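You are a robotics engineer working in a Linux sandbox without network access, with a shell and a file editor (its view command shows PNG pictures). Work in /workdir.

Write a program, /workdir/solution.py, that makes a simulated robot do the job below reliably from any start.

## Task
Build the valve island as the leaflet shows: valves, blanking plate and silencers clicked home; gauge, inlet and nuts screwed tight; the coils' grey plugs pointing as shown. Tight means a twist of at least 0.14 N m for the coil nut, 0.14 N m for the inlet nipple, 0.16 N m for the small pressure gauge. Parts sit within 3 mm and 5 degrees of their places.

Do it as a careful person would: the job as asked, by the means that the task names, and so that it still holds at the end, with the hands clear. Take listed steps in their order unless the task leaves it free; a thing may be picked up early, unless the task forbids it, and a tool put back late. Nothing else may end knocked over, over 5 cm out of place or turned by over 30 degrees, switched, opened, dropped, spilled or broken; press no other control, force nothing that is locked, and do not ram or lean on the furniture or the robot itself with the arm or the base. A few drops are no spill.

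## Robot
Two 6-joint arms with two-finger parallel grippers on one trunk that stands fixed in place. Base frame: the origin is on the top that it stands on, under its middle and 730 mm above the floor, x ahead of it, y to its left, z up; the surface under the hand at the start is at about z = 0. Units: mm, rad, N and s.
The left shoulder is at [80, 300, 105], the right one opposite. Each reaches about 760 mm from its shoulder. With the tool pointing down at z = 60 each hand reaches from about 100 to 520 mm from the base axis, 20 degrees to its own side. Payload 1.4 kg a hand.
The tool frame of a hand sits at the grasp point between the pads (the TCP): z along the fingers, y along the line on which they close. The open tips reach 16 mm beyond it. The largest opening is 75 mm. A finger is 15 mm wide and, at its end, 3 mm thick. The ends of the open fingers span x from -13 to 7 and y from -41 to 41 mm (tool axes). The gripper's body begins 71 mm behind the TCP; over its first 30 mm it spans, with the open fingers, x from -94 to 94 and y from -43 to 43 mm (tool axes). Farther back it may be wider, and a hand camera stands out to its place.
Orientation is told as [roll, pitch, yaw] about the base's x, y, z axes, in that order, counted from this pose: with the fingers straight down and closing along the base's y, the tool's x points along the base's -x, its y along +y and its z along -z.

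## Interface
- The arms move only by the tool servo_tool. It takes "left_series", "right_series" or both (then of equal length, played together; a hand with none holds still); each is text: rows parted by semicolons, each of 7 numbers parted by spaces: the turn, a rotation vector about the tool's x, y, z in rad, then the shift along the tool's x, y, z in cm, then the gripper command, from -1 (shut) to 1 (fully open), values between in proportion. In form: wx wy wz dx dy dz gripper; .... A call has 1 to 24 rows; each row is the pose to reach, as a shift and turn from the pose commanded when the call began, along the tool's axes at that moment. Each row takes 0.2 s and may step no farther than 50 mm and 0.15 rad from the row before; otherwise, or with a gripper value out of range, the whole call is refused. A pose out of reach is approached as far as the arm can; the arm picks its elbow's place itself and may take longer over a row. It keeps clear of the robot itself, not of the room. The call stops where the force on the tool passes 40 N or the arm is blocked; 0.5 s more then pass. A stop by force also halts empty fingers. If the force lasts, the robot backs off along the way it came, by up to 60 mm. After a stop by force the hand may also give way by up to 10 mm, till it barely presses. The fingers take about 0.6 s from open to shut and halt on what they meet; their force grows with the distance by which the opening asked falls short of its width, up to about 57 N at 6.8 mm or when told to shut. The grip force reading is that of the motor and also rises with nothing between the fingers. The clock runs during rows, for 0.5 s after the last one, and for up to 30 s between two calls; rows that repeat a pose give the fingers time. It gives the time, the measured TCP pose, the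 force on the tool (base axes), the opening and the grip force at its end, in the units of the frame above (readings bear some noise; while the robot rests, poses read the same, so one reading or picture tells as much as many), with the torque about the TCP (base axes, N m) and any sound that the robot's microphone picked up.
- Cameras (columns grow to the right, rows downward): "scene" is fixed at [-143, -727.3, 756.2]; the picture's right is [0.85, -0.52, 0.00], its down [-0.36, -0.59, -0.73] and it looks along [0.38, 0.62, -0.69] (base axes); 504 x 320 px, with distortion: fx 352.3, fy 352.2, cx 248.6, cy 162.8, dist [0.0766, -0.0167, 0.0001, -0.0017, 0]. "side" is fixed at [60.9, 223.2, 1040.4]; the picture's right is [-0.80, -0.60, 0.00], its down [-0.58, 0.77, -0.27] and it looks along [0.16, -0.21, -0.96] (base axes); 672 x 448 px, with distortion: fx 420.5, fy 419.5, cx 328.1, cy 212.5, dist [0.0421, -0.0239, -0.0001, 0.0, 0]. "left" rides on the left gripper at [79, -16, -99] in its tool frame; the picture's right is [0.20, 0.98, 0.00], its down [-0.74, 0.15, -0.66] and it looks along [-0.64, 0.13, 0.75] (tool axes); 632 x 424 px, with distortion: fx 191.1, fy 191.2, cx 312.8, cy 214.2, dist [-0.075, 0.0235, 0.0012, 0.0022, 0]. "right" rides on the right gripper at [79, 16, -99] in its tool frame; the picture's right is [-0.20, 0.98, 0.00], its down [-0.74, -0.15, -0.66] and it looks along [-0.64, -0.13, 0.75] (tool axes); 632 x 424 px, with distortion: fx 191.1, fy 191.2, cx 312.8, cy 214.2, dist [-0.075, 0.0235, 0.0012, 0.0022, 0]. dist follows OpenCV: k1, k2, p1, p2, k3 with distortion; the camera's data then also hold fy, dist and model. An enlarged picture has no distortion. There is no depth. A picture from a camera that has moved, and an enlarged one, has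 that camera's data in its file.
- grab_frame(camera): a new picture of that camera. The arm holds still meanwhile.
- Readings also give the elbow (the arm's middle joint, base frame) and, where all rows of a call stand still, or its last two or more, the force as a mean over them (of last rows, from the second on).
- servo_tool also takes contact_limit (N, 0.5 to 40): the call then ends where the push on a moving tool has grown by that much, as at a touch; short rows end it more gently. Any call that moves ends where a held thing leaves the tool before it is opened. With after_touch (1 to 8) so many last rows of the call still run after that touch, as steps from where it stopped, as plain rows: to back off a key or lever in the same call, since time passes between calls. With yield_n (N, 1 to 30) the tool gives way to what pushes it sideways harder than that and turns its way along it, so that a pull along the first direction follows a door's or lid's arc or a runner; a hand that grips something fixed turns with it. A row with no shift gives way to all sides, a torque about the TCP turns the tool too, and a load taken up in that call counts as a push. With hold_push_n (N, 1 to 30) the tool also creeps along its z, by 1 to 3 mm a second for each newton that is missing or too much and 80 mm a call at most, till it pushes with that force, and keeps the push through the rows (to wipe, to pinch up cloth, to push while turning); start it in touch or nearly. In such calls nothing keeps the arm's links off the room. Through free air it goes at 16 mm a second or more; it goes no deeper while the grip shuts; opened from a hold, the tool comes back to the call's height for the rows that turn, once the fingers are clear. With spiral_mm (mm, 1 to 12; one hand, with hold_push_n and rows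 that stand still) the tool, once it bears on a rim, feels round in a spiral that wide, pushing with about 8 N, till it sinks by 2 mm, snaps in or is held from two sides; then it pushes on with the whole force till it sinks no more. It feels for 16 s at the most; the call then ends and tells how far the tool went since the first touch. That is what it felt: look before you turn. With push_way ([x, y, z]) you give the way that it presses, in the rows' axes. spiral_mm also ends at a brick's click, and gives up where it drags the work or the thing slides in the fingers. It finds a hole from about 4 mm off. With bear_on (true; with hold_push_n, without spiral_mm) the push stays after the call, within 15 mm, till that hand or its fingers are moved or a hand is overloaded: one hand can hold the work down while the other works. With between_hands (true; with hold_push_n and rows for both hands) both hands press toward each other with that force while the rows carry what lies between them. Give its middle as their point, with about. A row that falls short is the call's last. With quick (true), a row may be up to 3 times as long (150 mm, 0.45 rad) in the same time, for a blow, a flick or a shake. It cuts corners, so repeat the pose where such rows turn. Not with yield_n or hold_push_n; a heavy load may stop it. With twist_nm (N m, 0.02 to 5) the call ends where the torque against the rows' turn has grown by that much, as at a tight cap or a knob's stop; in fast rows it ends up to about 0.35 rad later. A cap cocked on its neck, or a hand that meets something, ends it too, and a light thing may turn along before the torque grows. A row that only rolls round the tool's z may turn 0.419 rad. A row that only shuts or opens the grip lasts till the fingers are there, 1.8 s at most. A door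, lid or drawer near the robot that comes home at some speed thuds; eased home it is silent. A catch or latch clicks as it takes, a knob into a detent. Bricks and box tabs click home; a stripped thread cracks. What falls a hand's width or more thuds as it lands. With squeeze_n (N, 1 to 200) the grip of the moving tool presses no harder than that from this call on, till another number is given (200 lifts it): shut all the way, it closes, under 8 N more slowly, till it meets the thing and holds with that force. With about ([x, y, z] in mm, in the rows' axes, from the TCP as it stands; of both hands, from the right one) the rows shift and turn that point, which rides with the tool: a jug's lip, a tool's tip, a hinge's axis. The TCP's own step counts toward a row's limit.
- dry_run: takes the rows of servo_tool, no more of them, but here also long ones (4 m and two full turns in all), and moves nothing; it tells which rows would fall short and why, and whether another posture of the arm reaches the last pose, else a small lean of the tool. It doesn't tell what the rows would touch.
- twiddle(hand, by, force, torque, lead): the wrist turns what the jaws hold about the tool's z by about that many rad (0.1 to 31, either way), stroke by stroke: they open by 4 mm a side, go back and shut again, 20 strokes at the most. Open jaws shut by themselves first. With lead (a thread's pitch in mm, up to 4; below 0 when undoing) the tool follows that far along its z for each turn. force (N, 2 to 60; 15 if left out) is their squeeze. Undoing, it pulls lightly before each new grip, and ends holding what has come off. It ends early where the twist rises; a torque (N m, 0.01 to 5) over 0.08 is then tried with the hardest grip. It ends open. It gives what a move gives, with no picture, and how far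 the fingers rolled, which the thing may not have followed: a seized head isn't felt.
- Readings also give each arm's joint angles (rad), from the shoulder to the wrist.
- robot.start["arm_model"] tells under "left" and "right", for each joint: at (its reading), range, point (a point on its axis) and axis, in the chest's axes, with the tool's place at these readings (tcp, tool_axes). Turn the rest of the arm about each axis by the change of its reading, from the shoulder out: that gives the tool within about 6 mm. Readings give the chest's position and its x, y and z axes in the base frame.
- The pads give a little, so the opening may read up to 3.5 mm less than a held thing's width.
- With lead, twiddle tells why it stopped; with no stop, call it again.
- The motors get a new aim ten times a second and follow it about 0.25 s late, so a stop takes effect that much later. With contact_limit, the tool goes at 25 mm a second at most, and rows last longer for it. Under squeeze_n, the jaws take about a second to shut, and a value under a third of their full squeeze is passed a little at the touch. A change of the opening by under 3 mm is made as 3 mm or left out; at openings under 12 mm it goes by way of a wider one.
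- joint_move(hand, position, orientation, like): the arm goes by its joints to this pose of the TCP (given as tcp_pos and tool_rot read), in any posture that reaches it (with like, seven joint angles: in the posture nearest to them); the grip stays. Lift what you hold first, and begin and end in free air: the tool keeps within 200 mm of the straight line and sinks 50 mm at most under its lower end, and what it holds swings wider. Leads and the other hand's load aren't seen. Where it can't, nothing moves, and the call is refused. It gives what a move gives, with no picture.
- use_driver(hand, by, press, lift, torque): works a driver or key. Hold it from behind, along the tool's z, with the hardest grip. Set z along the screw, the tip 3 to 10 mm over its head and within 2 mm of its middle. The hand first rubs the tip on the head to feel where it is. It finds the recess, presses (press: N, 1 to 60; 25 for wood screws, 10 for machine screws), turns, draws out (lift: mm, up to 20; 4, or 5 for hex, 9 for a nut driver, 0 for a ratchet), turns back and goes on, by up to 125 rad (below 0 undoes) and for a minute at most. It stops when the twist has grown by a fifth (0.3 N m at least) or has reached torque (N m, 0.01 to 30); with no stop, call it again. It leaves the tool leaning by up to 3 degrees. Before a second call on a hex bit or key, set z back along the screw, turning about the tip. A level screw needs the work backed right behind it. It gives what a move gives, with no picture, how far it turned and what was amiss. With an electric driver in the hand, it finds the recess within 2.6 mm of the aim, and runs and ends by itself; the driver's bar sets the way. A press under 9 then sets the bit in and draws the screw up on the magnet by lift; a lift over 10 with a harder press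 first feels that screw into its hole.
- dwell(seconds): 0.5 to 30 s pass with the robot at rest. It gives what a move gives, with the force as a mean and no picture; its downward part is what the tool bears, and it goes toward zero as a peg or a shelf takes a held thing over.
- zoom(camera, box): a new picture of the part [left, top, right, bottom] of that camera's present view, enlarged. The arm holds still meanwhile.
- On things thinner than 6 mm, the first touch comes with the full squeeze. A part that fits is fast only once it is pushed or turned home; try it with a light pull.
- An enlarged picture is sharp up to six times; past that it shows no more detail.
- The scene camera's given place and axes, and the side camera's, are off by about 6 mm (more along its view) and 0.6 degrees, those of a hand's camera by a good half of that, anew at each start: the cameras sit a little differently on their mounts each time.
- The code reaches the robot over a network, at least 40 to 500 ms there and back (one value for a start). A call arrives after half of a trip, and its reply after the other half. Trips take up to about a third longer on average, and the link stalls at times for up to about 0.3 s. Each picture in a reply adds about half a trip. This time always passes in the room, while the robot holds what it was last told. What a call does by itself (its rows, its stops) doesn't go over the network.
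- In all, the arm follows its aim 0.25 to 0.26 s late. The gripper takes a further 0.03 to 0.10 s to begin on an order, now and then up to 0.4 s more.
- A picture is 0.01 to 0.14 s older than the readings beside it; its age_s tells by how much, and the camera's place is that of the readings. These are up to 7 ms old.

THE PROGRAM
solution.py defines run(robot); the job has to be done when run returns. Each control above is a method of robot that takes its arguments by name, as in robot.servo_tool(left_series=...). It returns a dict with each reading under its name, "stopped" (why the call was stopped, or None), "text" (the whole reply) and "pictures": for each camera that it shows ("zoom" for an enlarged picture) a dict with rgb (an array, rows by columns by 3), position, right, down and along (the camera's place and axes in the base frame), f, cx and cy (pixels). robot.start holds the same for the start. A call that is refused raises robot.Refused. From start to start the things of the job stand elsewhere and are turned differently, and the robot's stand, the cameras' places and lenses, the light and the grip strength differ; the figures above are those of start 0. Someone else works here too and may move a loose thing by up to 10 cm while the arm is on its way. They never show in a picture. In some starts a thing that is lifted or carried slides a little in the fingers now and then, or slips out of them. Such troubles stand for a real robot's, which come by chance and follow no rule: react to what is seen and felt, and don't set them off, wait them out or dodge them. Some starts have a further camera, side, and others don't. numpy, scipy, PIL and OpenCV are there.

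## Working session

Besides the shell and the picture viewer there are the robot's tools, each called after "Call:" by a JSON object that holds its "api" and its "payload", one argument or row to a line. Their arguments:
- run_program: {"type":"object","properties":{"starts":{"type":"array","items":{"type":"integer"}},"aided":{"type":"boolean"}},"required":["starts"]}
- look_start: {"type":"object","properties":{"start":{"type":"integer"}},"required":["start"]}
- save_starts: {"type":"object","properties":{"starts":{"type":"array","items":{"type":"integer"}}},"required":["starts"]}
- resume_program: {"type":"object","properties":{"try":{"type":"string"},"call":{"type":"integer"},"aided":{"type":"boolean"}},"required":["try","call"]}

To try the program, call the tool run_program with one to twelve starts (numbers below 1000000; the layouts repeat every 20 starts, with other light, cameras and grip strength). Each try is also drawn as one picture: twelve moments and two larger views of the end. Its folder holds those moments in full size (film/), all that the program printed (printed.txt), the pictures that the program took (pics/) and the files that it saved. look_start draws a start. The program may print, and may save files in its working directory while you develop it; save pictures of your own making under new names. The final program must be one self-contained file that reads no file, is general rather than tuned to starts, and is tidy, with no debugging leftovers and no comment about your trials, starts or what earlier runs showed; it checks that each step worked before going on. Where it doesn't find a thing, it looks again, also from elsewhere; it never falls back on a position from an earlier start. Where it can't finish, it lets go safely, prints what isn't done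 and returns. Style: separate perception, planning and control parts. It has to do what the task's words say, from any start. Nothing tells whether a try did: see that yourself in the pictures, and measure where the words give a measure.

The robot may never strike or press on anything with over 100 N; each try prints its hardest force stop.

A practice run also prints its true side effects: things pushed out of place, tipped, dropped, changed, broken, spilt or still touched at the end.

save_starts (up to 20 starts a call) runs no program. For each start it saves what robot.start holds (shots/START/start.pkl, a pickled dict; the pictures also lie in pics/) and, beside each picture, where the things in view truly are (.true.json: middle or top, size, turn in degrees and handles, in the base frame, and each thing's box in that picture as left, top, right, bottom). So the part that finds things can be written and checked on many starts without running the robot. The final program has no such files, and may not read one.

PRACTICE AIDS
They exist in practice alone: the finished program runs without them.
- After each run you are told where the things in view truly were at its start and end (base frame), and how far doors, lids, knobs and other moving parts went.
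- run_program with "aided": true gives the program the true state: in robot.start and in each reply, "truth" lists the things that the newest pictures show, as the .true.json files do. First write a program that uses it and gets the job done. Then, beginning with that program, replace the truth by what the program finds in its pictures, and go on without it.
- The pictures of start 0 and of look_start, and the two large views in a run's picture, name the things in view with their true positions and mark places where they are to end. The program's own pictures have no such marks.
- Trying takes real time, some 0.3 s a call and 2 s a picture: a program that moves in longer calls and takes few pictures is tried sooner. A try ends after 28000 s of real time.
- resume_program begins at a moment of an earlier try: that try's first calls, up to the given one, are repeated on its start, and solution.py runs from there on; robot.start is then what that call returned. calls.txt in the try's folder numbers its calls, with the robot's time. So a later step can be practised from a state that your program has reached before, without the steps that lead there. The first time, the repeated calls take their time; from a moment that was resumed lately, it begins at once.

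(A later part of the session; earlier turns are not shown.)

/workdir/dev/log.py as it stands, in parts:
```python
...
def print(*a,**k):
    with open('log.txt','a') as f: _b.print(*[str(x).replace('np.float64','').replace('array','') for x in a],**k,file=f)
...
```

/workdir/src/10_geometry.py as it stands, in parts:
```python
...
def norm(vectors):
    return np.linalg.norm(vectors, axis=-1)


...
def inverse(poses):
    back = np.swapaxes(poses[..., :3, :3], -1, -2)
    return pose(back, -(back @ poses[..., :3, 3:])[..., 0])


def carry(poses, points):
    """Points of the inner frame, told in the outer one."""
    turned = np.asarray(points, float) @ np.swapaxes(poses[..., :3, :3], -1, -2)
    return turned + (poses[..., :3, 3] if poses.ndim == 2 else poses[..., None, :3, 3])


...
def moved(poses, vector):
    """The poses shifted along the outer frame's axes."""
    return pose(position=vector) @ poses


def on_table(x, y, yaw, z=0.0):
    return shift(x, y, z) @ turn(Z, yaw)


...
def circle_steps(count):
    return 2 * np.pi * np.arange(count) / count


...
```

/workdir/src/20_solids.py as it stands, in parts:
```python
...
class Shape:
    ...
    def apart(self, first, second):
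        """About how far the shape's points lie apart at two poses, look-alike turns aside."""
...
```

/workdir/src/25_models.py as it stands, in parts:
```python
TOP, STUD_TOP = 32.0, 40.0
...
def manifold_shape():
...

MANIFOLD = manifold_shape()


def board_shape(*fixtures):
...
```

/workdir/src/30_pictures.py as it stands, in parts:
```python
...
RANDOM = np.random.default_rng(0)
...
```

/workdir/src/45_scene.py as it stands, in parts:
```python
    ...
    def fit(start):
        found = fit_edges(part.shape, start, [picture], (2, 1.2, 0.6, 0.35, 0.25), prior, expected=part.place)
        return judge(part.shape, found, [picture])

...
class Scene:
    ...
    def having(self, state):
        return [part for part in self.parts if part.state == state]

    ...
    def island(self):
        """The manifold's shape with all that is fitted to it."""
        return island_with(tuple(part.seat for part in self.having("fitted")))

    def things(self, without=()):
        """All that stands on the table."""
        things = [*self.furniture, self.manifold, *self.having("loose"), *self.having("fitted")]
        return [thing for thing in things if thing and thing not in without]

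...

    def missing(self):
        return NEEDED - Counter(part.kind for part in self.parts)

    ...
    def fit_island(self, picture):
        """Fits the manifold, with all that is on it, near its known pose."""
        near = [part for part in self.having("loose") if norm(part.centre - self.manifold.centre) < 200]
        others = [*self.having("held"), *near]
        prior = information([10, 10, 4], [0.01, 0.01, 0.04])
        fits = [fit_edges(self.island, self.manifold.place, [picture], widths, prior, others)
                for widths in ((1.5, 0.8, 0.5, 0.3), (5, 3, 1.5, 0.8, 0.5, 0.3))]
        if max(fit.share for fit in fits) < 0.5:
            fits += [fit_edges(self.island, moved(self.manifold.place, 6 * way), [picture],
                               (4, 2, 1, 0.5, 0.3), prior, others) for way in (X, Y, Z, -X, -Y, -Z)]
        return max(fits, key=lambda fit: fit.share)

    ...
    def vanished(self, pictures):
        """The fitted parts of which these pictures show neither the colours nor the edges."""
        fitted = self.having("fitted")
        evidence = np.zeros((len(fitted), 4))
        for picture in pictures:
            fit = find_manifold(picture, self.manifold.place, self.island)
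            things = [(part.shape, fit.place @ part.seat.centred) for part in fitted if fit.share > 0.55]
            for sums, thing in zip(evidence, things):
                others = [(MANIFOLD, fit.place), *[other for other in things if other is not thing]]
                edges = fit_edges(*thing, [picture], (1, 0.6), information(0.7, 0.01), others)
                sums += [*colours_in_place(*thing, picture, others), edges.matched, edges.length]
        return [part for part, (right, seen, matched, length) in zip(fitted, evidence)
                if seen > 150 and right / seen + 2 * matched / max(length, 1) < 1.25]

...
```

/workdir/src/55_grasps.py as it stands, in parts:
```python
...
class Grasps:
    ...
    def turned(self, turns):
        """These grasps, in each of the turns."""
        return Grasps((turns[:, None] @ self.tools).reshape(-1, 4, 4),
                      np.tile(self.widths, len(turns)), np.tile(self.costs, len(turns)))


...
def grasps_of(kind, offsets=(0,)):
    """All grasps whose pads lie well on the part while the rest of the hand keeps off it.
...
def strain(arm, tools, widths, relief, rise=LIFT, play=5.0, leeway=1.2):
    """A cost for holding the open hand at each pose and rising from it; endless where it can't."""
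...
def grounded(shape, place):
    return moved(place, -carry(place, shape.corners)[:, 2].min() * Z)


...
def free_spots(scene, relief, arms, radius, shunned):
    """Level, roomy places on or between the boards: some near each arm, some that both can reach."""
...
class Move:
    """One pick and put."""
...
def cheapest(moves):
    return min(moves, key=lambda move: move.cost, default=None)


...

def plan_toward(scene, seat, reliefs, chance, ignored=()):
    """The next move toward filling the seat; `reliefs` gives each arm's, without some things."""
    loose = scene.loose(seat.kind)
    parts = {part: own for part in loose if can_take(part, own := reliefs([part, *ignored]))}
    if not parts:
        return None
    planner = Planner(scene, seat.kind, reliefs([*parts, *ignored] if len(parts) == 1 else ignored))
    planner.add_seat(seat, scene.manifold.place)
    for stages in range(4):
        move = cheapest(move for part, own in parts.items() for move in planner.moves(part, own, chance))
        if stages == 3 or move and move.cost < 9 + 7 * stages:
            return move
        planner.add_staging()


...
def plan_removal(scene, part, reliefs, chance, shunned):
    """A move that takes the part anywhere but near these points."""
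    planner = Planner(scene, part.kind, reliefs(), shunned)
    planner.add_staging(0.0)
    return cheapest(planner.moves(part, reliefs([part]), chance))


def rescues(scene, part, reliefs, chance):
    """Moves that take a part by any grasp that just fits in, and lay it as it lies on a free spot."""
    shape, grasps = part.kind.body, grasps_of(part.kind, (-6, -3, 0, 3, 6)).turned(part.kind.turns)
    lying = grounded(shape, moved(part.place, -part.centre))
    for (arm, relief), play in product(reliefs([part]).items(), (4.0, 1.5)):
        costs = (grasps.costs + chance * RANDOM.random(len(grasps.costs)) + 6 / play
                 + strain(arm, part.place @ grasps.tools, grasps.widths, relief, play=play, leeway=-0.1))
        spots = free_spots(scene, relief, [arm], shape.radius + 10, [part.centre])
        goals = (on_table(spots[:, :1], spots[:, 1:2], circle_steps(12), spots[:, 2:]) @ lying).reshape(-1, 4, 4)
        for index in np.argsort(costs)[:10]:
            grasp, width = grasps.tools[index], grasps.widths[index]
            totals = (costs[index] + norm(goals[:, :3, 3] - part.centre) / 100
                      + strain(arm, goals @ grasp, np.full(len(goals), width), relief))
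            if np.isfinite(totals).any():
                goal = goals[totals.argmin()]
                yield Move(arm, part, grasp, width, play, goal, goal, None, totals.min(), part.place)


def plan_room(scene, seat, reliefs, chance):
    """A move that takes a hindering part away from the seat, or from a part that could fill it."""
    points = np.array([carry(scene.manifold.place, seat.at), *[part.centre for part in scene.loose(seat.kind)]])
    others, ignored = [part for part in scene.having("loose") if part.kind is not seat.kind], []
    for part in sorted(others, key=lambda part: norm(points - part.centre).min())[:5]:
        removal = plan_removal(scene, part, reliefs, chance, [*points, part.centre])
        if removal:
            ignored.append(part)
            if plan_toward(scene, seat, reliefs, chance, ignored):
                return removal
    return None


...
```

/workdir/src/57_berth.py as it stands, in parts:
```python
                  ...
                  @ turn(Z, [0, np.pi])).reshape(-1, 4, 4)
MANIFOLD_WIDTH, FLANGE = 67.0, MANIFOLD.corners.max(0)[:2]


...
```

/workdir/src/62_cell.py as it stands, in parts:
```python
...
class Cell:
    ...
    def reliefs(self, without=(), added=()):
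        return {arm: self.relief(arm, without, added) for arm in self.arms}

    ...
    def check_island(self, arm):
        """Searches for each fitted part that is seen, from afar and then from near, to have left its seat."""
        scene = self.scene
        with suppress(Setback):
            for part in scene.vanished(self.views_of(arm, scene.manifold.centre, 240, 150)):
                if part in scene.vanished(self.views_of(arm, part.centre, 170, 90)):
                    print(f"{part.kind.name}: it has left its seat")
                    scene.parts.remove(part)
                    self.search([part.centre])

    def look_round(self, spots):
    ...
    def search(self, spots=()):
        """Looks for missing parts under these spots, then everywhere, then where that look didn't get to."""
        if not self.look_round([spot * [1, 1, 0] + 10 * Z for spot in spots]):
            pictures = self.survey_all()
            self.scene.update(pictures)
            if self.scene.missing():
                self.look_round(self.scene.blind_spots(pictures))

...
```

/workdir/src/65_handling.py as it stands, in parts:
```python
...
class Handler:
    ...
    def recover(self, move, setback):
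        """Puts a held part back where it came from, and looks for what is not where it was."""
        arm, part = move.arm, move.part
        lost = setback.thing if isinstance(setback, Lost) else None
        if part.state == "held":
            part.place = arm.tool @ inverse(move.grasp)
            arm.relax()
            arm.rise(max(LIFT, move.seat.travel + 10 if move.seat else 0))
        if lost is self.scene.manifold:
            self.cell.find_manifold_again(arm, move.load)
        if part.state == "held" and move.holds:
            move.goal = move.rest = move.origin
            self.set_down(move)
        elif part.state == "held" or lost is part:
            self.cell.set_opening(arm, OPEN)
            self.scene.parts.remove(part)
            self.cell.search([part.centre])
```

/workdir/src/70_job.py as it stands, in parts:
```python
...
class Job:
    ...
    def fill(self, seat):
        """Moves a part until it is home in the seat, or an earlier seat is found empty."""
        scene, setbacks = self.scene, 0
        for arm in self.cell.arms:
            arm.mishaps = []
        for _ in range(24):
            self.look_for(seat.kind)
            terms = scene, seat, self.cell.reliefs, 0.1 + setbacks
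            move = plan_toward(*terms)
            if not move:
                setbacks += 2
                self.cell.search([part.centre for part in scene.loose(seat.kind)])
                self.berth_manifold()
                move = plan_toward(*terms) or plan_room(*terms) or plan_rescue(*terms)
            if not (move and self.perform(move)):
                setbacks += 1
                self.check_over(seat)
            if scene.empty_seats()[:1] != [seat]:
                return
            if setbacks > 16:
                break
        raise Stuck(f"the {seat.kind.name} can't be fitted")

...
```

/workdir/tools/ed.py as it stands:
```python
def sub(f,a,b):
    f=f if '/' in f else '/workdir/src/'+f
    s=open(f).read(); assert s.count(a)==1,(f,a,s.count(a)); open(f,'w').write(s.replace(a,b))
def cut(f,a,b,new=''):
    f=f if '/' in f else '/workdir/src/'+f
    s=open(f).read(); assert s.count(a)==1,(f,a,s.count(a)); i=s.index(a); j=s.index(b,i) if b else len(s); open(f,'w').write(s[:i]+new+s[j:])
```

```bash
cd /workdir && python dev/sum.py 050 260 | cut -c1-900
```

```text
== 050_start1101 9 stagings 2 slides
 [168] gauge r SEAT c2: TEST DROP over the seat; {refit 0.97 0.88 d1.7 gap38.7 seated 0.93 0.38 z3.0 yaw-0.4 seated 0.92 0.42 z2.8 yaw-0.0 gap38.7 8x2.6:3 | 6 5 5 8 3 6 7 4 5 8 3 6 5 5 4 4 6 1 1 11 3 5 7 7 0 5 7 5 4 11 6 3 7 7 5 6 3 4 5 13 22 26 28 31 72 seated 0.96 0.61 z0.2 yaw0.0} 
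 [466] silencer l SEAT: TEST DROP over the seat; {refit 0.83 0.68 d4.1 gap13.4 seated 0.64 0.08 z3.9 yaw0.6 seated 0.71 -0.05 z4.5 yaw1.5 gap13.4 p8 (0.1 -0.1 3.3) <494 heard: snap> p15 seated 0.73 0.04 z2.6 yaw-1.6} 
 [609] red valve r SEAT: TEST DROP over the seat; not where it was; {refit 0.81 0.98 d5.6 gap57.8 ISLAND 0.54 seated 0.31 -0.01 z5.6 yaw-0.3 ISLAND 0.55 seated 0.20 -0.12 z3.4 yaw-3.6 ISLAND 0.49 ISLAND 0.46} S near [('red valve', ([-11.,   1.,  44.]), 90)]; vanished []; check red valve; 
 [730] green valve l SE: TEST PULLED green valve [310.18 219.94   8.8 ]; 
 [857] coil l SEAT c3 w: TEST DROP over the seat; not where it was; {refit 0.70 0.97 d1.2 gap43.4 ISLAND 0.55 seated 0.26 0.38 z0.7 yaw-72.9 ISLAND 0.58 seated 0.34 0.16 z-0.1 yaw-0.6 ISLAND 0.54 seated 0.27 -0.08 z-0.9 yaw-162.6 seated 0.28 0.17 z-0.2 yaw-23.0} S near []; vanished ['green valve']; vanished ['green valve']; it has left its seat; S near [('coil', ([56., 22., 46.]), 0)]; check coil; 
 [1059] green valve l S: the green valve doesn't enter; {refit 0.73 0.96 d2.2 gap24.6 (1.7 -3.5 37.4) (-1.4 -0.2 27.9) (1.1 -0.7 27.7) <1079 the left tool went since the first touch: [0.6, -0.5, -0.5]>  FEEL (-0.4 1.4 28.3) (-0.4 -3.4 27.9) (0.1 -1.6 27.8) <1089 the left tool went since the first touch: [0.7, -0.5, } vanished []; check green valve; 
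 [1131] green valve l S: the green valve doesn't enter; {refit 0.76 0.99 d2.4 gap7.8 (1.7 1.1 35.8) (0.8 0.9 28.4) (-0.4 -0.5 27.7) <1150 the left tool went since the first touch: [0.6, -0.1, 0.1]>  FEEL (-0.5 0.6 28.6) (-1.4 -1.2 27.6) <1157 the left tool went since the first touch: [0.9, -0.3, 0.0]>  FEEL (-2.2 -0} vanished []; check green valve; 
 [1214] green valve l S: the green valve doesn't enter; {refit 0.75 0.82 d3.7 gap24.5 (2.2 -4.2 32.1) (-4.4 10.1 29.0) (-1.2 2.5 27.5) <1233 the left tool went since the first touch: [0.0, 0.2, -0.3]>  FEEL (-2.8 5.5 29.7) (-0.0 1.8 28.3) <1240 the left tool went since the first touch: [0.7, -0.3, -0.5]>  FEEL (-1.7} vanished []; check green valve; 
 [1293] green valve l S: out of reach; {refit 0.78 0.87 d1.8 gap24.3 (1.2 -0.3 37.9) (0.1 -4.5 28.1) (-1.2 1.3 29.0) <1313 the left tool went since the first touch: [0.5, -0.3, -0.2]>  FEEL (-2.5 2.5 29.4) (-0.9 -1.2 28.4) <1320 the left tool went since the first touch: [0.8, 0.2, -0.2]>  FEEL (-1.4} vanished []; check green valve; 
 [1361] green valve l S: the green valve doesn't enter; {refit 0.73 0.77 d3.3 gap24.5 (3.6 -0.5 36.7) (0.0 -0.4 28.2) (-0.3 0.7 28.2) <1381 the left tool went since the first touch: [0.8, 0.0, 0.1]>  FEEL (-1.9 0.6 28.9) (-0.9 -0.5 28.5) <1388 the left tool went since the first touch: [0.6, -0.2, 0.1]>  FEEL (-2.7 0} vanished []; check green valve; 
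 [1446] green valve l S: the green valve doesn't enter; {refit 0.73 0.98 d4.0 gap7.8 (-3.9 -0.3 35.2) (-1.6 -4.5 28.1) (-1.2 -1.4 28.0) <1465 the left tool went since the first touch: [0.9, 0.0, -0.1]>  FEEL (-0.1 -0.9 28.1) (-0.2 1.4 28.1) <1472 the left tool went since the first touch: [1.0, -0.5, -0.2]>  FEEL (0.} vanished []; check green valve; 
 [1529] green valve l S: the green valve doesn't enter; {refit 0.70 0.84 d4.7 gap24.5 HELD 0.76 d4.4 a1 (4.9 0.7 38.7) (-2.0 -1.3 28.1) (-2.1 0.1 28.3) <1550 the left tool went since the first touch: [0.8, -0.4, 0.3]>  FEEL (-3.2 -0.6 28.9) (0.7 -0.3 28.2) <1557 the left tool went since the first touch: [0.8, 0.0, 0} vanished []; check green valve; 
 [1616] green valve l S: the green valve doesn't enter; {refit 0.76 0.97 d2.3 gap7.8 (2.5 0.4 38.4) (1.2 -1.0 27.4) (-1.5 1.3 27.6) <1635 the left tool went since the first touch: [0.7, -0.2, 0.3]>  FEEL (-3.1 2.0 28.0) (0.3 -0.1 27.4) <1642 the left tool went since the first touch: [0.9, -0.2, 0.2]>  FEEL (-1.6 0.7} vanished []; check green valve; Not done: TEST time is up. Still to be fitted: green valve, coil, coil nut, coil nut, coil nut.; END 1700 t 3350 cpu 361 mb 469 yaws 
== 050_start1122 10 stagings 2 slides
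 [250] inlet nipple r s: not where it was; S near []; check inlet nipple; 
 [286] inlet nipple l s: not where it was; S near [('inlet nipple', ([ 65., 151.,  10.]), 90)]; check inlet nipple; 
 [566] blanking plate r: TEST DROP over the seat; not where it was; {refit 0.98 0.98 d1.1 gap57.4 seated 0.41 0.88 z-1.5 yaw1.0 seated 0.49 0.73 z5.4 yaw-0.5 seated 0.33 0.17 z-1.9 yaw6.7 seated 0.40 0.51 z10.4 yaw-5.2} S near [('blanking plate', ([18., -2., 47.]), 29)]; vanished []; check blanking plate; 
 [611] blanking plate l: not where it was; S near [('blanking plate', ([18., -3., 46.]), 30)]; vanished []; check blanking plate; 
 [682] green valve r SE: TEST DROP over the seat; vanished []; check green valve; 
 [718] green valve r SE: not where it was; S near []; vanished []; check green valve; 
 [762] green valve l SE: TEST pull failed the blue valve is not where it was; 
 [815] coil l SEAT c3 w: TEST DROP over the seat; {refit 0.83 0.79 d1.6 gap23.2 seated 0.52 0.60 z31.4 yaw1.5 seated 0.49 0.61 z26.6 yaw0.8 seated 0.57 0.84 z22.0 yaw0.4 seated 0.56 0.53 z29.8 yaw1.4 gap23.2 HELD 0.71 d3.3 a12 (0.8 0.0 27.4) (0.2 0.4 9.2) (0.3 -0.0 0.5) seated 0.71 0.54 z0.4 yaw1.1} 
 [882] coil nut r SEAT: not where it was; S near []; vanished []; check coil nut; 
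 [913] coil nut r SEAT: TEST DROP over the seat; not where it was; {refit 0.83 0.97 d5.9 gap19.4 seated 0.46 -0.92 z10.5 yaw2.9 seated 0.36 -0.91 z7.4 yaw-1.1 seated 0.41 -0.98 z-5.8 yaw-3.3 seated 0.27 -0.78 z-2.4 yaw1.2} S near []; vanished []; check coil nut; 
 [1145] coil nut r SEAT: TEST DROP over the seat; {refit 0.85 0.99 d4.1 gap19.6 seated 0.85 0.85 z4.6 yaw1.6 seated 0.85 0.87 z4.6 yaw0.1 gap19.6 20x2.6:-3 | 21 19 17 10 19 27 31 27 21 12 16 32 34 seated 0.83 0.87 z-0.3 yaw-0.4} 
 [1287] coil nut r stag: not where it was; S near [('coil nut', ([-52., -20.,  68.]), 0)]; check coil nut; 
 [1370] coil nut r SEAT: not where it was; S near [('coil nut', ([113., -11.,  65.]), 39)]; vanished []; check coil nut; 
 [1397] coil nut r SEAT: not where it was; S near [('coil nut', ([-51., -20.,  69.]), 145)]; vanished []; check coil nut; 
 [1486] coil nut l SEAT: not where it was; S near [('coil nut', ([-51., -19.,  64.]), 38)]; vanished []; check coil nut; 
 [1509] coil nut l SEAT: vanished []; 
 The valve island is built. END 1705 t 2495 cpu 307 mb 476 yaws 0.5 2.8 0.8
== 050_start1129 10 stagings 2 slides
 : TILT solenoid coil [501.0, 419.0, 16.0] 22 58; 
 [303] inlet nipple l s: not where it was; S near []; check inlet nipple; 
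 [471] silencer r SEAT: {refit 0.87 0.79 d2.0 gap13.3 (0.1 -2.9 21.9) (0.7 0.9 12.9) (0.1 0.3 12.3)   FEEL (-0.4 -0.3 3.4) p8 (-0.4 -0.1 3.0) p15 (-0.5 0.1 2.8) <500 heard: snap> p21 seated 0.85 -0.24 z1.1 yaw-0.8} 
 [618] green valve l SE: TEST pull failed the red valve is not where it was; 
 [651] coil l SEAT c3 w: TEST DROP over the seat; vanished []; check coil; 
 [736] coil l stage [38: otherwise than thought; check coil; 
 [747] coil l stage [38: the grasp doesn't suit the coil as it lies; check coil; 
 [771] coil l stage [37: not where it was; S near []; check coil; 
 [786] coil l SEAT c4 w: TEST DROP over the seat; {refit 0.79 0.94 d2.0 gap43.2 seated 0.72 0.79 z-0.8 yaw6.9 seated 0.71 0.76 z-0.8 yaw7.0 gap43.2 (-1.1 -0.0 0.0) seated 0.74 0.79 z0.0 yaw0.6} 
 [903] coil nut r SEAT: TEST DROP over the seat; not where it was; {refit 0.81 0.97 d2.3 gap19.4 seated 0.47 -0.29 z-0.5 yaw-0.0 seated 0.40 -0.29 z9.0 yaw1.7 seated 0.33 -0.33 z1.6 yaw-0.1 seated 0.31 0.01 z6.1 yaw-2.6} S near [('coil nut', ([-35.,   5., 105.]), 174)]; vanished []; check coil nut; 
 [949] coil nut r SEAT: not where it was; S near [('coil nut', ([-26., -98.,   6.]), 0)]; vanished []; check coil nut; 
 [981] coil nut r SEAT: the grasp doesn't suit the coil nut as it lies; vanished []; check coil nut; 
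 [1110] coil nut r SEAT: vanished []; 
 The valve island is built. END 1215 t 1866 cpu 282 mb 457 yaws 1.4 1.3 1.2
== 050_start1130 12 stagings 2 slides
 [169] gauge r SEAT c2: TEST DROP over the seat; {refit 0.95 0.69 d1.1 gap38.6 seated 0.93 0.32 z3.3 yaw-0.6 seated 0.93 0.37 z3.1 yaw-0.3 gap38.6 10x2.6:16 | 44 seated 0.91 0.40 z0.4 yaw-1.3} 
 [260] inlet nipple r s: not where it was; S near []; check inlet nipple; 
 [402] silencer l SEAT: TEST DROP over the seat; {refit 0.74 0.56 d8.2 gap13.4 seated 0.75 0.08 z2.4 yaw-0.0 seated 0.75 -0.08 z4.2 yaw1.8 gap13.4 p8 (0.3 -0.5 3.6) <429 heard: snap> p15 seated 0.78 -0.09 z2.5 yaw0.3} 
 [517] blue valve r SEA: slip; S near [('blue valve', ([-79.,  69.,  23.]), 90)]; vanished []; check blue valve; 
 [550] blue valve r sta: not where it was; S near [('blue valve', ([-78.,  67.,  16.]), 89)]; check blue valve; 
 [684] green valve l SE: TEST PULLED blanking plate [280.   125.63  -0.35]; 
 [751] coil l SEAT c3 w: TEST DROP over the seat; 
 [768] coil l SEAT c3 w: TEST DROP over the seat; vanished ['blanking plate']; vanished ['blanking plate']; it has left its seat; S near [('blanking plate', ([  30., -116.,    8.]), 0)]; check coil; 
 [851] coil l SEAT c3 w: not where it was; S near []; vanished []; check coil; 
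 [1151] coil nut l SEAT: TEST DROP over the seat; not where it was; {refit 0.79 1.00 d3.9 gap19.6 seated 0.38 0.10 z9.0 yaw-0.3 seated 0.38 0.04 z7.3 yaw-2.4 seated 0.28 0.25 z-0.0 yaw1.3 seated 0.43 0.05 z-0.1 yaw0.3} S near [('coil nut', ([ 57.,  10., 100.]), 40)]; vanished []; check coil nut; 
 [1193] coil nut l SEAT: vanished []; 
 The valve island is built. END 1346 t 2026 cpu 306 mb 535 yaws 0.9 -2.0 0.5
== 050_start1132 16 stagings 1 slides
 [154] gauge r SEAT c2: TEST DROP over the seat; not where it was; {refit 0.97 0.82 d0.8 gap38.6 ISLAND 0.54 seated 0.09 -0.50 z9.2 yaw-0.4 ISLAND 0.53 seated 0.02 -0.21 z-4.3 yaw-1.0 ISLAND 0.49 ISLAND 0.58 seated 0.02 -0.20 z-4.5 yaw0.0} S near []; vanished []; check gauge; 
 [368] inlet nipple l S: {refit 0.89 0.81 d5.8 gap10.6 <<379 heard: thud | stopped in row 7 (left hand): the held thing left the tool; the commanded pose is now the measured one>>} slip; S near [('inlet nipple', ([ 56., 132.,  10.]), 90)]; vanished []; check inlet nipple; 
 [578] silencer r SEAT: TEST DROP over the seat; not where it was; {DRIFT5.6 refit 0.82 0.74 d2.0 gap13.3 seated 0.20 -0.04 z18.1 yaw0.0 seated 0.18 -0.10 z13.2 yaw0.0 seated 0.17 0.27 z2.9 yaw0.8 seated 0.12 -0.54 z12.0 yaw-1.3} S near [('silencer', ([48.,  3., 39.]), 90)]; vanished []; check silencer; 
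 [732] blue valve r SEA: TEST DROP over the seat; not where it was; {refit 0.81 1.00 d4.2 gap57.8 ISLAND 0.56 seated 0.29 -0.11 z9.6 yaw-7.2 ISLAND 0.54 seated 0.26 -0.46 z-5.1 yaw0.2 ISLAND 0.52 seated 0.23 0.01 z6.2 yaw-0.0 ISLAND 0.59 seated 0.18 -0.01 z-2.7 yaw1.8} S near [('blue valve', ([-51.,   5.,  48.]), 74)]; vanished []; check blue valve; 
 [865] blanking plate r: TEST DROP over the seat; {refit 0.98 1.00 d2.4 gap57.2 seated 0.97 0.93 z0.8 yaw-0.0 seated 0.96 0.95 z1.0 yaw-0.0 gap57.4 p8 HELD 0.71 d13.2 a6 (10.5 -1.0 -8.7) p15 HELD 0.77 d13.9 a7 (-0.4 -0.2 0.7) <895 heard: snap> p21 seated 0.96 0.94 z-0.0 yaw0.4} 
 [921] green valve r SE: TEST pull failed the silencer doesn't come up; 
 [958] coil l SEAT c3 w: TEST DROP over the seat; not where it was; {refit 0.80 0.93 d1.8 gap43.3 seated 0.38 -0.06 z-0.7 yaw109.9 seated 0.33 -0.05 z0.7 yaw-81.2 seated 0.33 -0.46 z-12.9 yaw176.8 seated 0.41 0.05 z-2.3 yaw79.6} S near [('coil', ([-50.,   1.,  72.]), 50)]; vanished []; check coil; 
 [1006] coil l SEAT c5: not where it was; {refit 0.79 0.91 d9.7 gap43.5 (2.8 -2.1 43.2) (0.4 0.5 22.4) HELD 0.64 d0.7 a4 (-2.5 0.2 15.2) (-2.8 0.0 14.2) (-2.9 0.2 13.6) (-3.4 0.3 13.1) (-3.6 0.5 12.5) (-3.7 0.6 12.3) ISLAND 0.49 ISLAND 0.60 seated 0.62 0.66 z17.9 yaw-5.1 ISLAND 0.52 seated 0.67 0.64 z1} S near [('coil', ([-51.,   3.,  78.]), 19), ('coil', ([-75.,  20.,  84.]), 5)]; vanished ['blue valve']; vanished ['blue valve']; it has left its seat; S near [('coil', ([-49.,   2.,  75.]), 19), ('coil', ([-75.,  21.,  83.]), 0), ('blue valve', ([-73.,   2.,  49.]), 0)]; check coil; S near [('coil', ([-50.,   1.,  82.]), 19), ('coil', ([-77.,  20.,  85.]), 0)]; 
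 [1306] blue valve l st: not where it was; S near [('coil', ([  7., 128.,  14.]), 0), ('coil', ([-75.,  20.,  79.]), 0), ('blue valve', ([-73.,   1.,  48.]), 0)]; check blue valve; 
 [1389] blue valve l SE: not where it was; S near [('coil', ([  6., 127.,  14.]), 0), ('coil', ([-76.,  20.,  78.]), 0)]; vanished []; check blue valve; 
 [1415] blue valve l st: not where it was; S near [('coil', ([  8., 127.,  17.]), 0), ('coil', ([-75.,  20.,  79.]), 0)]; check blue valve; S near [('coil', ([  7., 127.,  18.]), 0), ('coil', ([-76.,  19.,  79.]), 0), ('blue valve', ([-73.,  -1.,  48.]), 0)]; 
 [1635] blue valve l SE: not where it was; S near [('coil', ([  7., 128.,  14.]), 0), ('coil', ([-75.,  20.,  80.]), 0), ('blue valve', ([-73.,   1.,  48.]), 0)]; vanished []; check blue valve; 
 [1727] blue valve r SE: not where it was; S near [('coil', ([  7., 127.,  14.]), 0), ('coil', ([-75.,  20.,  79.]), 5)]; vanished []; check blue valve; S near [('coil', ([  7., 129.,  14.]), 0), ('coil', ([-75.,  22.,  78.]), 5), ('blue valve', ([-73.,   3.,  48.]), 0)]; 
 [1838] blue valve l SE: not where it was; S near [('coil', ([  6., 128.,  14.]), 0), ('coil', ([-76.,  21.,  78.]), 0), ('blue valve', ([-74.,   3.,  48.]), 0)]; vanished []; check blue valve; 
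 [1939] blue valve l SE: not where it was; S near [('coil', ([  8., 129.,  14.]), 0), ('coil', ([-74.,  21.,  77.]), 5), ('blue valve', ([-72.,   3.,  48.]), 0)]; vanished []; check blue valve; 
 [2033] blue valve r SE: not where it was; S near [('coil', ([  6., 127.,  14.]), 0), ('coil', ([-76.,  20.,  78.]), 0)]; vanished ['red valve']; vanished ['red valve']; it has left its seat; S near [('coil', ([  6., 126.,  14.]), 0), ('coil', ([-76.,  20.,  80.]), 5), ('red valve', ([-30.,   1.,  48.]), 0)]; check blue valve; 
 [2074] blue valve l st: not where it was; S near [('coil', ([  7., 130.,  14.]), 0), ('coil', ([-76.,  22.,  76.]), 5), ('red valve', ([-30.,   3.,  50.]), 5), ('blue valve', ([-74.,   3.,  48.]), 0)]; check blue valve; 
 [2167] blue valve l SE: not where it was; S near [('coil', ([  6., 128.,  14.]), 0), ('coil', ([-75.,  20.,  79.]), 5), ('red valve', ([-29.,   0.,  50.]), 5)]; vanished []; check blue valve; 
 [2194] blue valve l st: not where it was; S near [('coil', ([  6., 128.,  14.]), 0), ('coil', ([-76.,  21.,  78.]), 5), ('red valve', ([-30.,   3.,  50.]), 5), ('blue valve', ([-74.,   3.,  48.]), 0)]; check blue valve; Not done: the blue valve can't be fitted. Still to be fitted: blue valve, red valve, coil, coil, coil, coil nut, coil nut, coil nut.; END 2288 t 2450 cpu 533 mb 515 yaws 
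== 050_start1133 8 stagings 1 slides
 [625] green valve l SE: TEST PULLED red valve [189.7   83.81   8.8 ]; 
 [670] coil l SEAT c3 w: TEST DROP over the seat; 
 [688] coil l SEAT c4 w: not where it was; {refit 0.77 0.77 d3.6 gap23.4 ISLAND 0.53 (-0.3 -0.0 46.3) ISLAND 0.55 (0.8 -2.4 28.1) ISLAND 0.57 (2.2 -0.6 6.2) ISLAND 0.57 (1.3 -2.4 -3.3) ISLAND 0.54 seated 0.34 -0.21 z-2.5 yaw-171.8 ISLAND 0.53 seated 0.32 0.20 z2.7 yaw-178.3 ISLAND 0.53 seated 0.39 0.15 } S near []; vanished ['red valve']; vanished ['red valve']; it has left its seat; S near [('red valve', ([   5., -115.,   37.]), 90)]; check coil; 
 [845] red valve l SEAT: the red valve doesn't enter; {refit 0.83 0.92 d3.6 gap57.8 (4.3 -3.9 27.2) (-6.4 -2.0 27.6) (3.9 -0.2 27.4) (1.5 1.6 27.4) <868 the left tool went since the first touch: [0.1, -0.1, 0.3]>  FEEL (0.4 2.8 28.0) (-3.7 -1.2 27.4) (1.2 0.8 27.9) <878 the left tool went since the first touch: [0} vanished []; check red valve; 
 [916] red valve r SEAT: the red valve doesn't enter; {refit 0.78 0.86 d6.0 gap24.3 (7.7 -3.2 27.6) (-2.1 0.0 27.8) (-0.3 0.6 27.5) <938 the right tool went since the first touch: [0.1, 0.9, -0.3]>  FEEL (-0.5 0.8 27.7) (-0.4 0.3 27.6) <945 the right tool went since the first touch: [0.0, 0.8, -0.2]>  FEEL (-0.7 0} vanished []; check red valve; 
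 [1002] red valve l SEA: the red valve doesn't enter; {refit 0.74 0.76 d5.9 gap24.3 (1.4 -4.4 27.9) (-2.1 -3.2 28.5) (-1.1 0.3 28.7) <1023 the left tool went since the first touch: [0.1, 0.4, -0.1]>  FEEL (-2.0 2.3 29.0) (0.3 0.8 28.7) <1030 the left tool went since the first touch: [0.2, 1.2, -0.1]>  FEEL (-0.3 1} vanished []; check red valve; 
 [1087] red valve r SEA: the red valve doesn't enter; {refit 0.74 0.89 d8.4 gap24.5 (4.9 3.2 27.4) (-1.0 0.9 27.4) (-1.0 0.4 27.7) <1110 the right tool went since the first touch: [-0.2, 0.6, -0.2]>  FEEL (-1.4 0.6 28.1) (0.3 -1.4 27.6) <1117 the right tool went since the first touch: [-0.1, 0.5, -0.1]>  FEEL (-0.} GO FAILED there is no free way right [ 0.81  0.07  1.78  0.97 -0.29 -0.82] None by hover; there is no free way; GO FAILED there is no free way right [ 0.81  0.1   1.66  1.1  -0.29 -0.82] None by hover; there is no free way; GO FAILED there is no free way right [ 0.81  0.12  1.52  1.23 -0.29 -0.82] None by hover; there is no free way; GO FAILED there is no free way right [ 0.81  0.16  1.37  1.36 -0.28 -0.82] None by hover; Not done: the red valve can't be put back. Still to be fitted: red valve, coil, coil, coil nut, coil nut, coil nut.; END 1176 t 2082 cpu 237 mb 501 yaws 
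```

```bash
cd /workdir && cat > /tmp/e3.py <<'EOF'
from ed import *
sub('45_scene.py','''    def missing(self):''','''    def near_island(self):
        return [part for part in self.having("loose") if norm(part.centre - self.manifold.centre) < 200]

    def fallen(self):
        """The loose parts that lie on the island."""
        return [part for part in self.near_island() if part.centre[2] > TOP
                and (np.abs(carry(inverse(self.manifold.place), part.centre)[:2]) < FLANGE).all()]

    def missing(self):''')
sub('45_scene.py','''        near = [part for part in self.having("loose") if norm(part.centre - self.manifold.centre) < 200]
        others = [*self.having("held"), *near]
''','''        others = [*self.having("held"), *self.near_island()]
''')
sub('45_scene.py','''                others = [(MANIFOLD, fit.place), *[other for other in things if other is not thing]]
''','''                others = [(MANIFOLD, fit.place), *self.near_island(), *[one for one in things if one is not thing]]
''')
sub('57_berth.py','MANIFOLD_WIDTH, FLANGE = 67.0, MANIFOLD.corners.max(0)[:2]\n','')
sub('25_models.py','MANIFOLD = manifold_shape()\n','MANIFOLD = manifold_shape()\nMANIFOLD_WIDTH, FLANGE = 67.0, MANIFOLD.corners.max(0)[:2]\n')
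sub('62_cell.py','''                    print(f"{part.kind.name}: it has left its seat")
                    scene.parts.remove(part)
                    self.search([part.centre])
''','''                    print(f"{part.kind.name}: it isn't seen in its seat")
                    scene.parts.remove(part)
                    self.search([part.centre])
                    scene.parts = [part if found.kind is part.kind and part.shape.apart(found.place, part.place) < 5
                                   else found for found in scene.parts]
''')
sub('55_grasps.py','''def plan_toward(scene, seat, reliefs, chance, ignored=()):
    """The next move toward filling the seat; `reliefs` gives each arm's, without some things."""
    loose = scene.loose(seat.kind)
''','''def plan_toward(scene, seat, reliefs, chance, ignored=(), among=()):
    """The next move toward filling the seat; `reliefs` gives each arm's, without some things."""
    loose = among or scene.loose(seat.kind)
''')
cut('55_grasps.py','def rescues(','def plan_room(','''def layings(scene, shape, place, arm, relief):
    """Poses on free spots in which the shape lies as it does at this one."""
    centre = carry(place, shape.centre)
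    spots = free_spots(scene, relief, [arm], shape.radius + 10, [centre])
    ontos = on_table(spots[:, :1], spots[:, 1:2], circle_steps(12), spots[:, 2:])
    return (ontos @ grounded(shape, moved(place, -centre))).reshape(-1, 4, 4)


def way_back(scene, move, relief):
    """Where to put a held part down again: where it came from, or else on a free spot, low and near."""
    goals = np.r_[[move.origin], layings(scene, move.part.kind.body, move.origin, move.arm, relief)]
    costs = strain(move.arm, goals @ move.grasp, np.full(len(goals), move.width), relief, 15, move.play, -0.1)
    return goals[(costs + goals[:, 2, 3] / 3 + norm(goals[:, :3, 3] - move.origin[:3, 3]) / 30).argmin()]


def rescues(scene, part, reliefs, chance):
    """Moves that take a part by any grasp that just fits in, and lay it as it lies on a free spot."""
    grasps = grasps_of(part.kind, (-6, -3, 0, 3, 6)).turned(part.kind.turns)
    for (arm, relief), play in product(reliefs([part]).items(), (4.0, 1.5)):
        costs = (grasps.costs + chance * RANDOM.random(len(grasps.costs)) + 6 / play
                 + strain(arm, part.place @ grasps.tools, grasps.widths, relief, play=play, leeway=-0.1))
        goals = layings(scene, part.kind.body, part.place, arm, relief)
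        for index in np.argsort(costs)[:10]:
            grasp, width = grasps.tools[index], grasps.widths[index]
            totals = (costs[index] + norm(goals[:, :3, 3] - part.centre) / 100
                      + strain(arm, goals @ grasp, np.full(len(goals), width), relief))
            if np.isfinite(totals).any():
                goal = goals[totals.argmin()]
                yield Move(arm, part, grasp, width, play, goal, goal, None, totals.min(), part.place)


def plan_clearing(scene, seat, reliefs, chance):
    """A move that takes a part which has fallen onto the island toward this seat, or else off the island."""
    for part in scene.fallen():
        move = (part.kind is seat.kind and plan_toward(scene, seat, reliefs, chance, among=[part])
                or plan_removal(scene, part, reliefs, chance, []) or cheapest(rescues(scene, part, reliefs, chance)))
        if move:
            return move
    return None


''')
sub('65_handling.py','''            move.goal = move.rest = move.origin
''','''            move.goal = move.rest = way_back(self.scene, move, self.cell.relief(arm))
''')
sub('65_handling.py','"""Puts a held part back where it came from, and looks','"""Puts a held part down again, and looks')
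sub('70_job.py','''            move = plan_toward(*terms)
            if not move:''','''            move = setbacks < 6 and plan_clearing(*terms) or plan_toward(*terms)
            if not move:''')
EOF
PYTHONPATH=tools python /tmp/e3.py && python build.py && awk 'length>120{print FILENAME": "FNR}' src/*.py; grep -n "def apart" -A12 src/20_solids.py; cat dev/res.sh; cat dev/D.py; ls runs/050_start1132/*.st runs/050_start1133/*.st runs/050_start1101/*.st | tr '\n' ' '
```

```text
120:    def apart(self, first, second):
121-        """About how far the shape's points lie apart at two poses, look-alike turns aside."""
122-        change = inverse(first) @ second
123-        twist = np.arctan2(change[..., 1, 0] - change[..., 0, 1], change[..., 0, 0] + change[..., 1, 1])
124-        period = 2 * np.pi / self.folds
125-        angle = np.hypot(tilt_of(change), (twist + period / 2) % period - period / 2)
126-        centre = change[..., :3, :3] @ self.centre + change[..., :3, 3]
127-        return np.hypot(norm(centre - self.centre), 0.7 * self.radius * angle)
128-
129-    def nearest(self, place, other):
130-        """The look-alike turn of a pose that is nearest to the other."""
131-        change = inverse(place) @ other
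132-        twist, period = np.arctan2(change[1, 0] - change[0, 1], change[0, 0] + change[1, 1]), 2 * np.pi / self.folds
# usage: res.sh 022_start30 s2 [more pairs]  -> builds the resume program and tells the call numbers
cd /workdir; : > dev/state.txt
while [ $# -gt 1 ]; do s=${1##*start}; echo "${s%%_*} /workdir/runs/$1/$2.st" >> dev/state.txt; echo $1 $(grep -h "state $2 " runs/$1/*.txt | tail -1); shift 2; done
echo "NSEATS=${N:-14}" > dev/n.py; python build.py dev/log.py dev/x.py dev/n.py dev/e8.py
"""dev helpers"""
import sys,pickle,glob,time; sys.path[:0]=['/workdir/tools','/workdir/dev']
from S import *
import S as SRC
from sheet import sheet
from truth import truth
FOOT={'left':np.array([60,300,0.]),'right':np.array([60,-300,0.])}
def read_pose(r,h): return pose(Rotation.from_euler('xyz',r[h+'_tool_rot']).as_matrix(),r[h+'_tcp_pos'])@TOOL_DOWN
def cam_of(p):
    u,_,vt=np.linalg.svd(np.array([p['right'],p['down'],p['along']],float).T); return pose(u@vt,p['position'])
def load_old(pat):
    out=[]
    for f in sorted(glob.glob(pat)):
        D=pickle.load(open(f,'rb')); L=D['log']
        for l in L:
            l['run']=f; l['start']=D['start']
            if l['pic']['rgb'].ndim<3: l['pic']['rgb']=cv2.imdecode(l['pic']['rgb'],1)
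        for h in('left','right'):
            ls=[l for l in L if l['hand']==h]
            if not ls: continue
            g=white_balance([D['start']['pictures'][h]['rgb']]+[l['pic']['rgb'] for l in ls[:12]])
            for l in ls:
                l['P']=P=Picture(l['pic'],cam_of(l['pic']),g); l['T']=read_pose(l['r'],h); l['q']=backward(FOOT[h],l['T'])
                gap=l['r'][h+'_finger_gap']; P.in_front=[(Shape(finger_solids(gap),spacing=20),inverse(P.camera)@l['T'])]
        out+=L
    return out
def draw(P,things,k=1,im=None,cols=((255,0,255),(0,255,255),(255,255,0),(0,0,255))):
    if im is None: im=cv2.resize(np.ascontiguousarray(P.rgb[...,::-1]),None,fx=k,fy=k,interpolation=cv2.INTER_CUBIC)
    for n,(sh,place) in enumerate(things):
        C=inverse(P.camera)@place; i=sh.visible_edges(inverse(C)[:3,3]); Q=carry(C,sh.points[i]); Q=Q[Q[:,2]>10]
        for u,v in (P.pixels(Q)+.5)*k-.5:
            if abs(u)<5000 and abs(v)<5000: cv2.circle(im,(int(round(u*16)),int(round(v*16))),10,cols[n%len(cols)],-1,cv2.LINE_AA,4)
    return im
def around(P,point,im,half,k=1,out=300):
    C=carry(inverse(P.camera),point); u,v=(P.pixels(C)+.5)*k-.5; r=half*P.focal/max(C[2],20)*k
    M=np.array([[out/2/r,0,out/2-u*out/2/r],[0,out/2/r,out/2-v*out/2/r]]); return cv2.warpAffine(im,M,(out,out),flags=cv2.INTER_CUBIC)
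def bundle(make,par,views,widths=(.5,.3,.2,.15,.15),fixed=(),prior=None,verbose=True,free=True):
    """views: [picture, place, others]"""
    par=dict(par); names=[k for k in par if k not in fixed]; prior=information(20,.3) if prior is None else prior
    for w in widths:
        sh=make(par,None); dP=[]
        for k in names:
            q=dict(par); q[k]+=0.001; s2=make(q,sh.counts); dP.append((s2.points-sh.points)/0.001)
        dP=np.array(dP); n=len(names); terms=[EdgeMatch(sh,v[1],v[0],w,v[2]) for v in views]
        for t in terms:
            if t.length: t.rates=np.c_[t.rates,np.einsum('knj,nj->nk',dP[:,t.shown],t.pull)]
        d=[np.zeros(6) for v in views]; x=np.zeros(n)
        for _ in range(5):
            Hs=np.eye(n)/2**2; bs=-x/2**2; keep=[]; scs=[]
            for t,di in zip(terms,d):
                if not t.length: keep.append(None); continue
                H,b,m=t.equations(np.r_[di,x]); scs.append(m/t.length)
                A=np.linalg.inv(H[:6,:6]+prior); b[:6]-=prior@di; Hs+=H[6:,6:]-H[6:,:6]@A@H[:6,6:]; bs+=b[6:]-H[6:,:6]@A@b[:6]; keep.append((A,H[:6,6:],b[:6]))
            dx=np.linalg.solve(Hs,bs); x+=dx
            for di,kp in zip(d,keep):
                if kp: di+=kp[0]@(kp[2]-kp[1]@dx)
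        if free:
            for v,di in zip(views,d): v[1]=v[1]@as_pose(di)
        for k,xi in zip(names,x): par[k]+=xi
    if verbose: print(round(np.mean(scs),3),{k:round(float(par[k]),2) for k in names})
    return par
def load(pat):
    """new-style logs: pictures with calibrated cameras"""
    out=[]
    for f in sorted(glob.glob(pat)):
        D=pickle.load(open(f,'rb')); res=[l for l in D['log'] if l['tag']=='result'][-1]; L=[l for l in D['log'] if 'pic' in l]
        s=int(f.split('start')[1].split('/')[0])
        for l in L: l['pic']['rgb']=cv2.imdecode(l['pic']['rgb'],1)
        for i,h in enumerate(('left','right')):
            ls=[l for l in L if l['hand']==h]; g=white_balance([l['pic']['rgb'] for l in ls[:14]])
            for l in ls:
                l.update(run=f,s=s,res=res,i=i); l['q']=backward(FOOT[h],read_pose(l['r'],h)); l['T']=forward(FOOT[h],l['q']+res['errors'][i])
                l['P']=P=Picture(l['pic'],l['T']@res['mounts'][i],g); P.in_front=[(Shape(finger_solids(l['r'][h+'_finger_gap']),spacing=50),inverse(res['mounts'][i]))]
        out+=L
    return out
def pics(run):
    """pictures logged by dev/log.py"""
    L=pickle.load(open(f'/workdir/runs/{run}/pics.pkl','rb'))
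    class Lazy(dict):
        def __missing__(l,k):
            d=dict(l['pic']); d['rgb']=np.ascontiguousarray(cv2.imdecode(d['rgb'],1)[...,::-1]); P=Picture(d,l['camera'],l['gains'])
            P.in_front=[(hand_in_view(round(l['gap'],1)),inverse(l['mount']))]; P.n=l['n']; P.joints=l['joints']; l['P']=P; return P
    return [Lazy(l) for l in L]
runs/050_start1101/a.st runs/050_start1101/b168.st runs/050_start1101/m1059.st runs/050_start1101/m1131.st runs/050_start1101/m1214.st runs/050_start1101/m1293.st runs/050_start1101/m1361.st runs/050_start1101/m1446.st runs/050_start1101/m1529.st runs/050_start1101/m1616.st runs/050_start1101/m1699.st runs/050_start1101/m324.st runs/050_start1101/m344.st runs/050_start1101/m466.st runs/050_start1101/m518.st runs/050_start1101/m562.st runs/050_start1101/m609.st runs/050_start1101/m660.st runs/050_start1101/m682.st runs/050_start1101/m837.st runs/050_start1101/m857.st runs/050_start1101/s0.st runs/050_start1101/s1.st runs/050_start1101/s2.st runs/050_start1101/s3.st runs/050_start1101/s4.st runs/050_start1101/s5.st runs/050_start1101/s6.st runs/050_start1101/s7.st runs/050_start1101/s8.st runs/050_start1101/s9.st runs/050_start1132/a.st runs/050_start1132/b1286.st runs/050_start1132/b154.st runs/050_start1132/b1635.st runs/050_start1132/b1838.st runs/050_start1132/go380.st runs/050_start1132/m1006.st runs/050_start1132/m1276.st runs/050_start1132/m1306.st runs/050_start1132/m1389.st runs/050_start1132/m1415.st runs/050_start1132/m1549.st runs/050_start1132/m1727.st runs/050_start1132/m1750.st runs/050_start1132/m1939.st runs/050_start1132/m198.st runs/050_start1132/m2033.st runs/050_start1132/m2074.st runs/050_start1132/m2167.st runs/050_start1132/m2194.st runs/050_start1132/m220.st runs/050_start1132/m2287.st runs/050_start1132/m242.st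 runs/050_start1132/m349.st runs/050_start1132/m368.st runs/050_start1132/m404.st runs/050_start1132/m425.st runs/050_start1132/m624.st runs/050_start1132/m644.st runs/050_start1132/m687.st runs/050_start1132/m732.st runs/050_start1132/m775.st runs/050_start1132/m794.st runs/050_start1132/m839.st runs/050_start1132/m921.st runs/050_start1132/s0.st runs/050_start1132/s1.st runs/050_start1132/s2.st runs/050_start1132/s3.st runs/050_start1132/s4.st runs/050_start1132/s5.st runs/050_start1132/s6.st runs/050_start1132/s7.st runs/050_start1133/a.st runs/050_start1133/b139.st runs/050_start1133/go1156.st runs/050_start1133/go1158.st runs/050_start1133/go1160.st runs/050_start1133/go1162.st runs/050_start1133/m1002.st runs/050_start1133/m1087.st runs/050_start1133/m260.st runs/050_start1133/m279.st runs/050_start1133/m423.st runs/050_start1133/m464.st runs/050_start1133/m510.st runs/050_start1133/m558.st runs/050_start1133/m579.st runs/050_start1133/m825.st runs/050_start1133/m845.st runs/050_start1133/m916.st runs/050_start1133/s0.st runs/050_start1133/s1.st runs/050_start1133/s2.st runs/050_start1133/s3.st runs/050_start1133/s4.st runs/050_start1133/s5.st runs/050_start1133/s6.st runs/050_start1133/s7.st runs/050_start1133/s8.st 
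```

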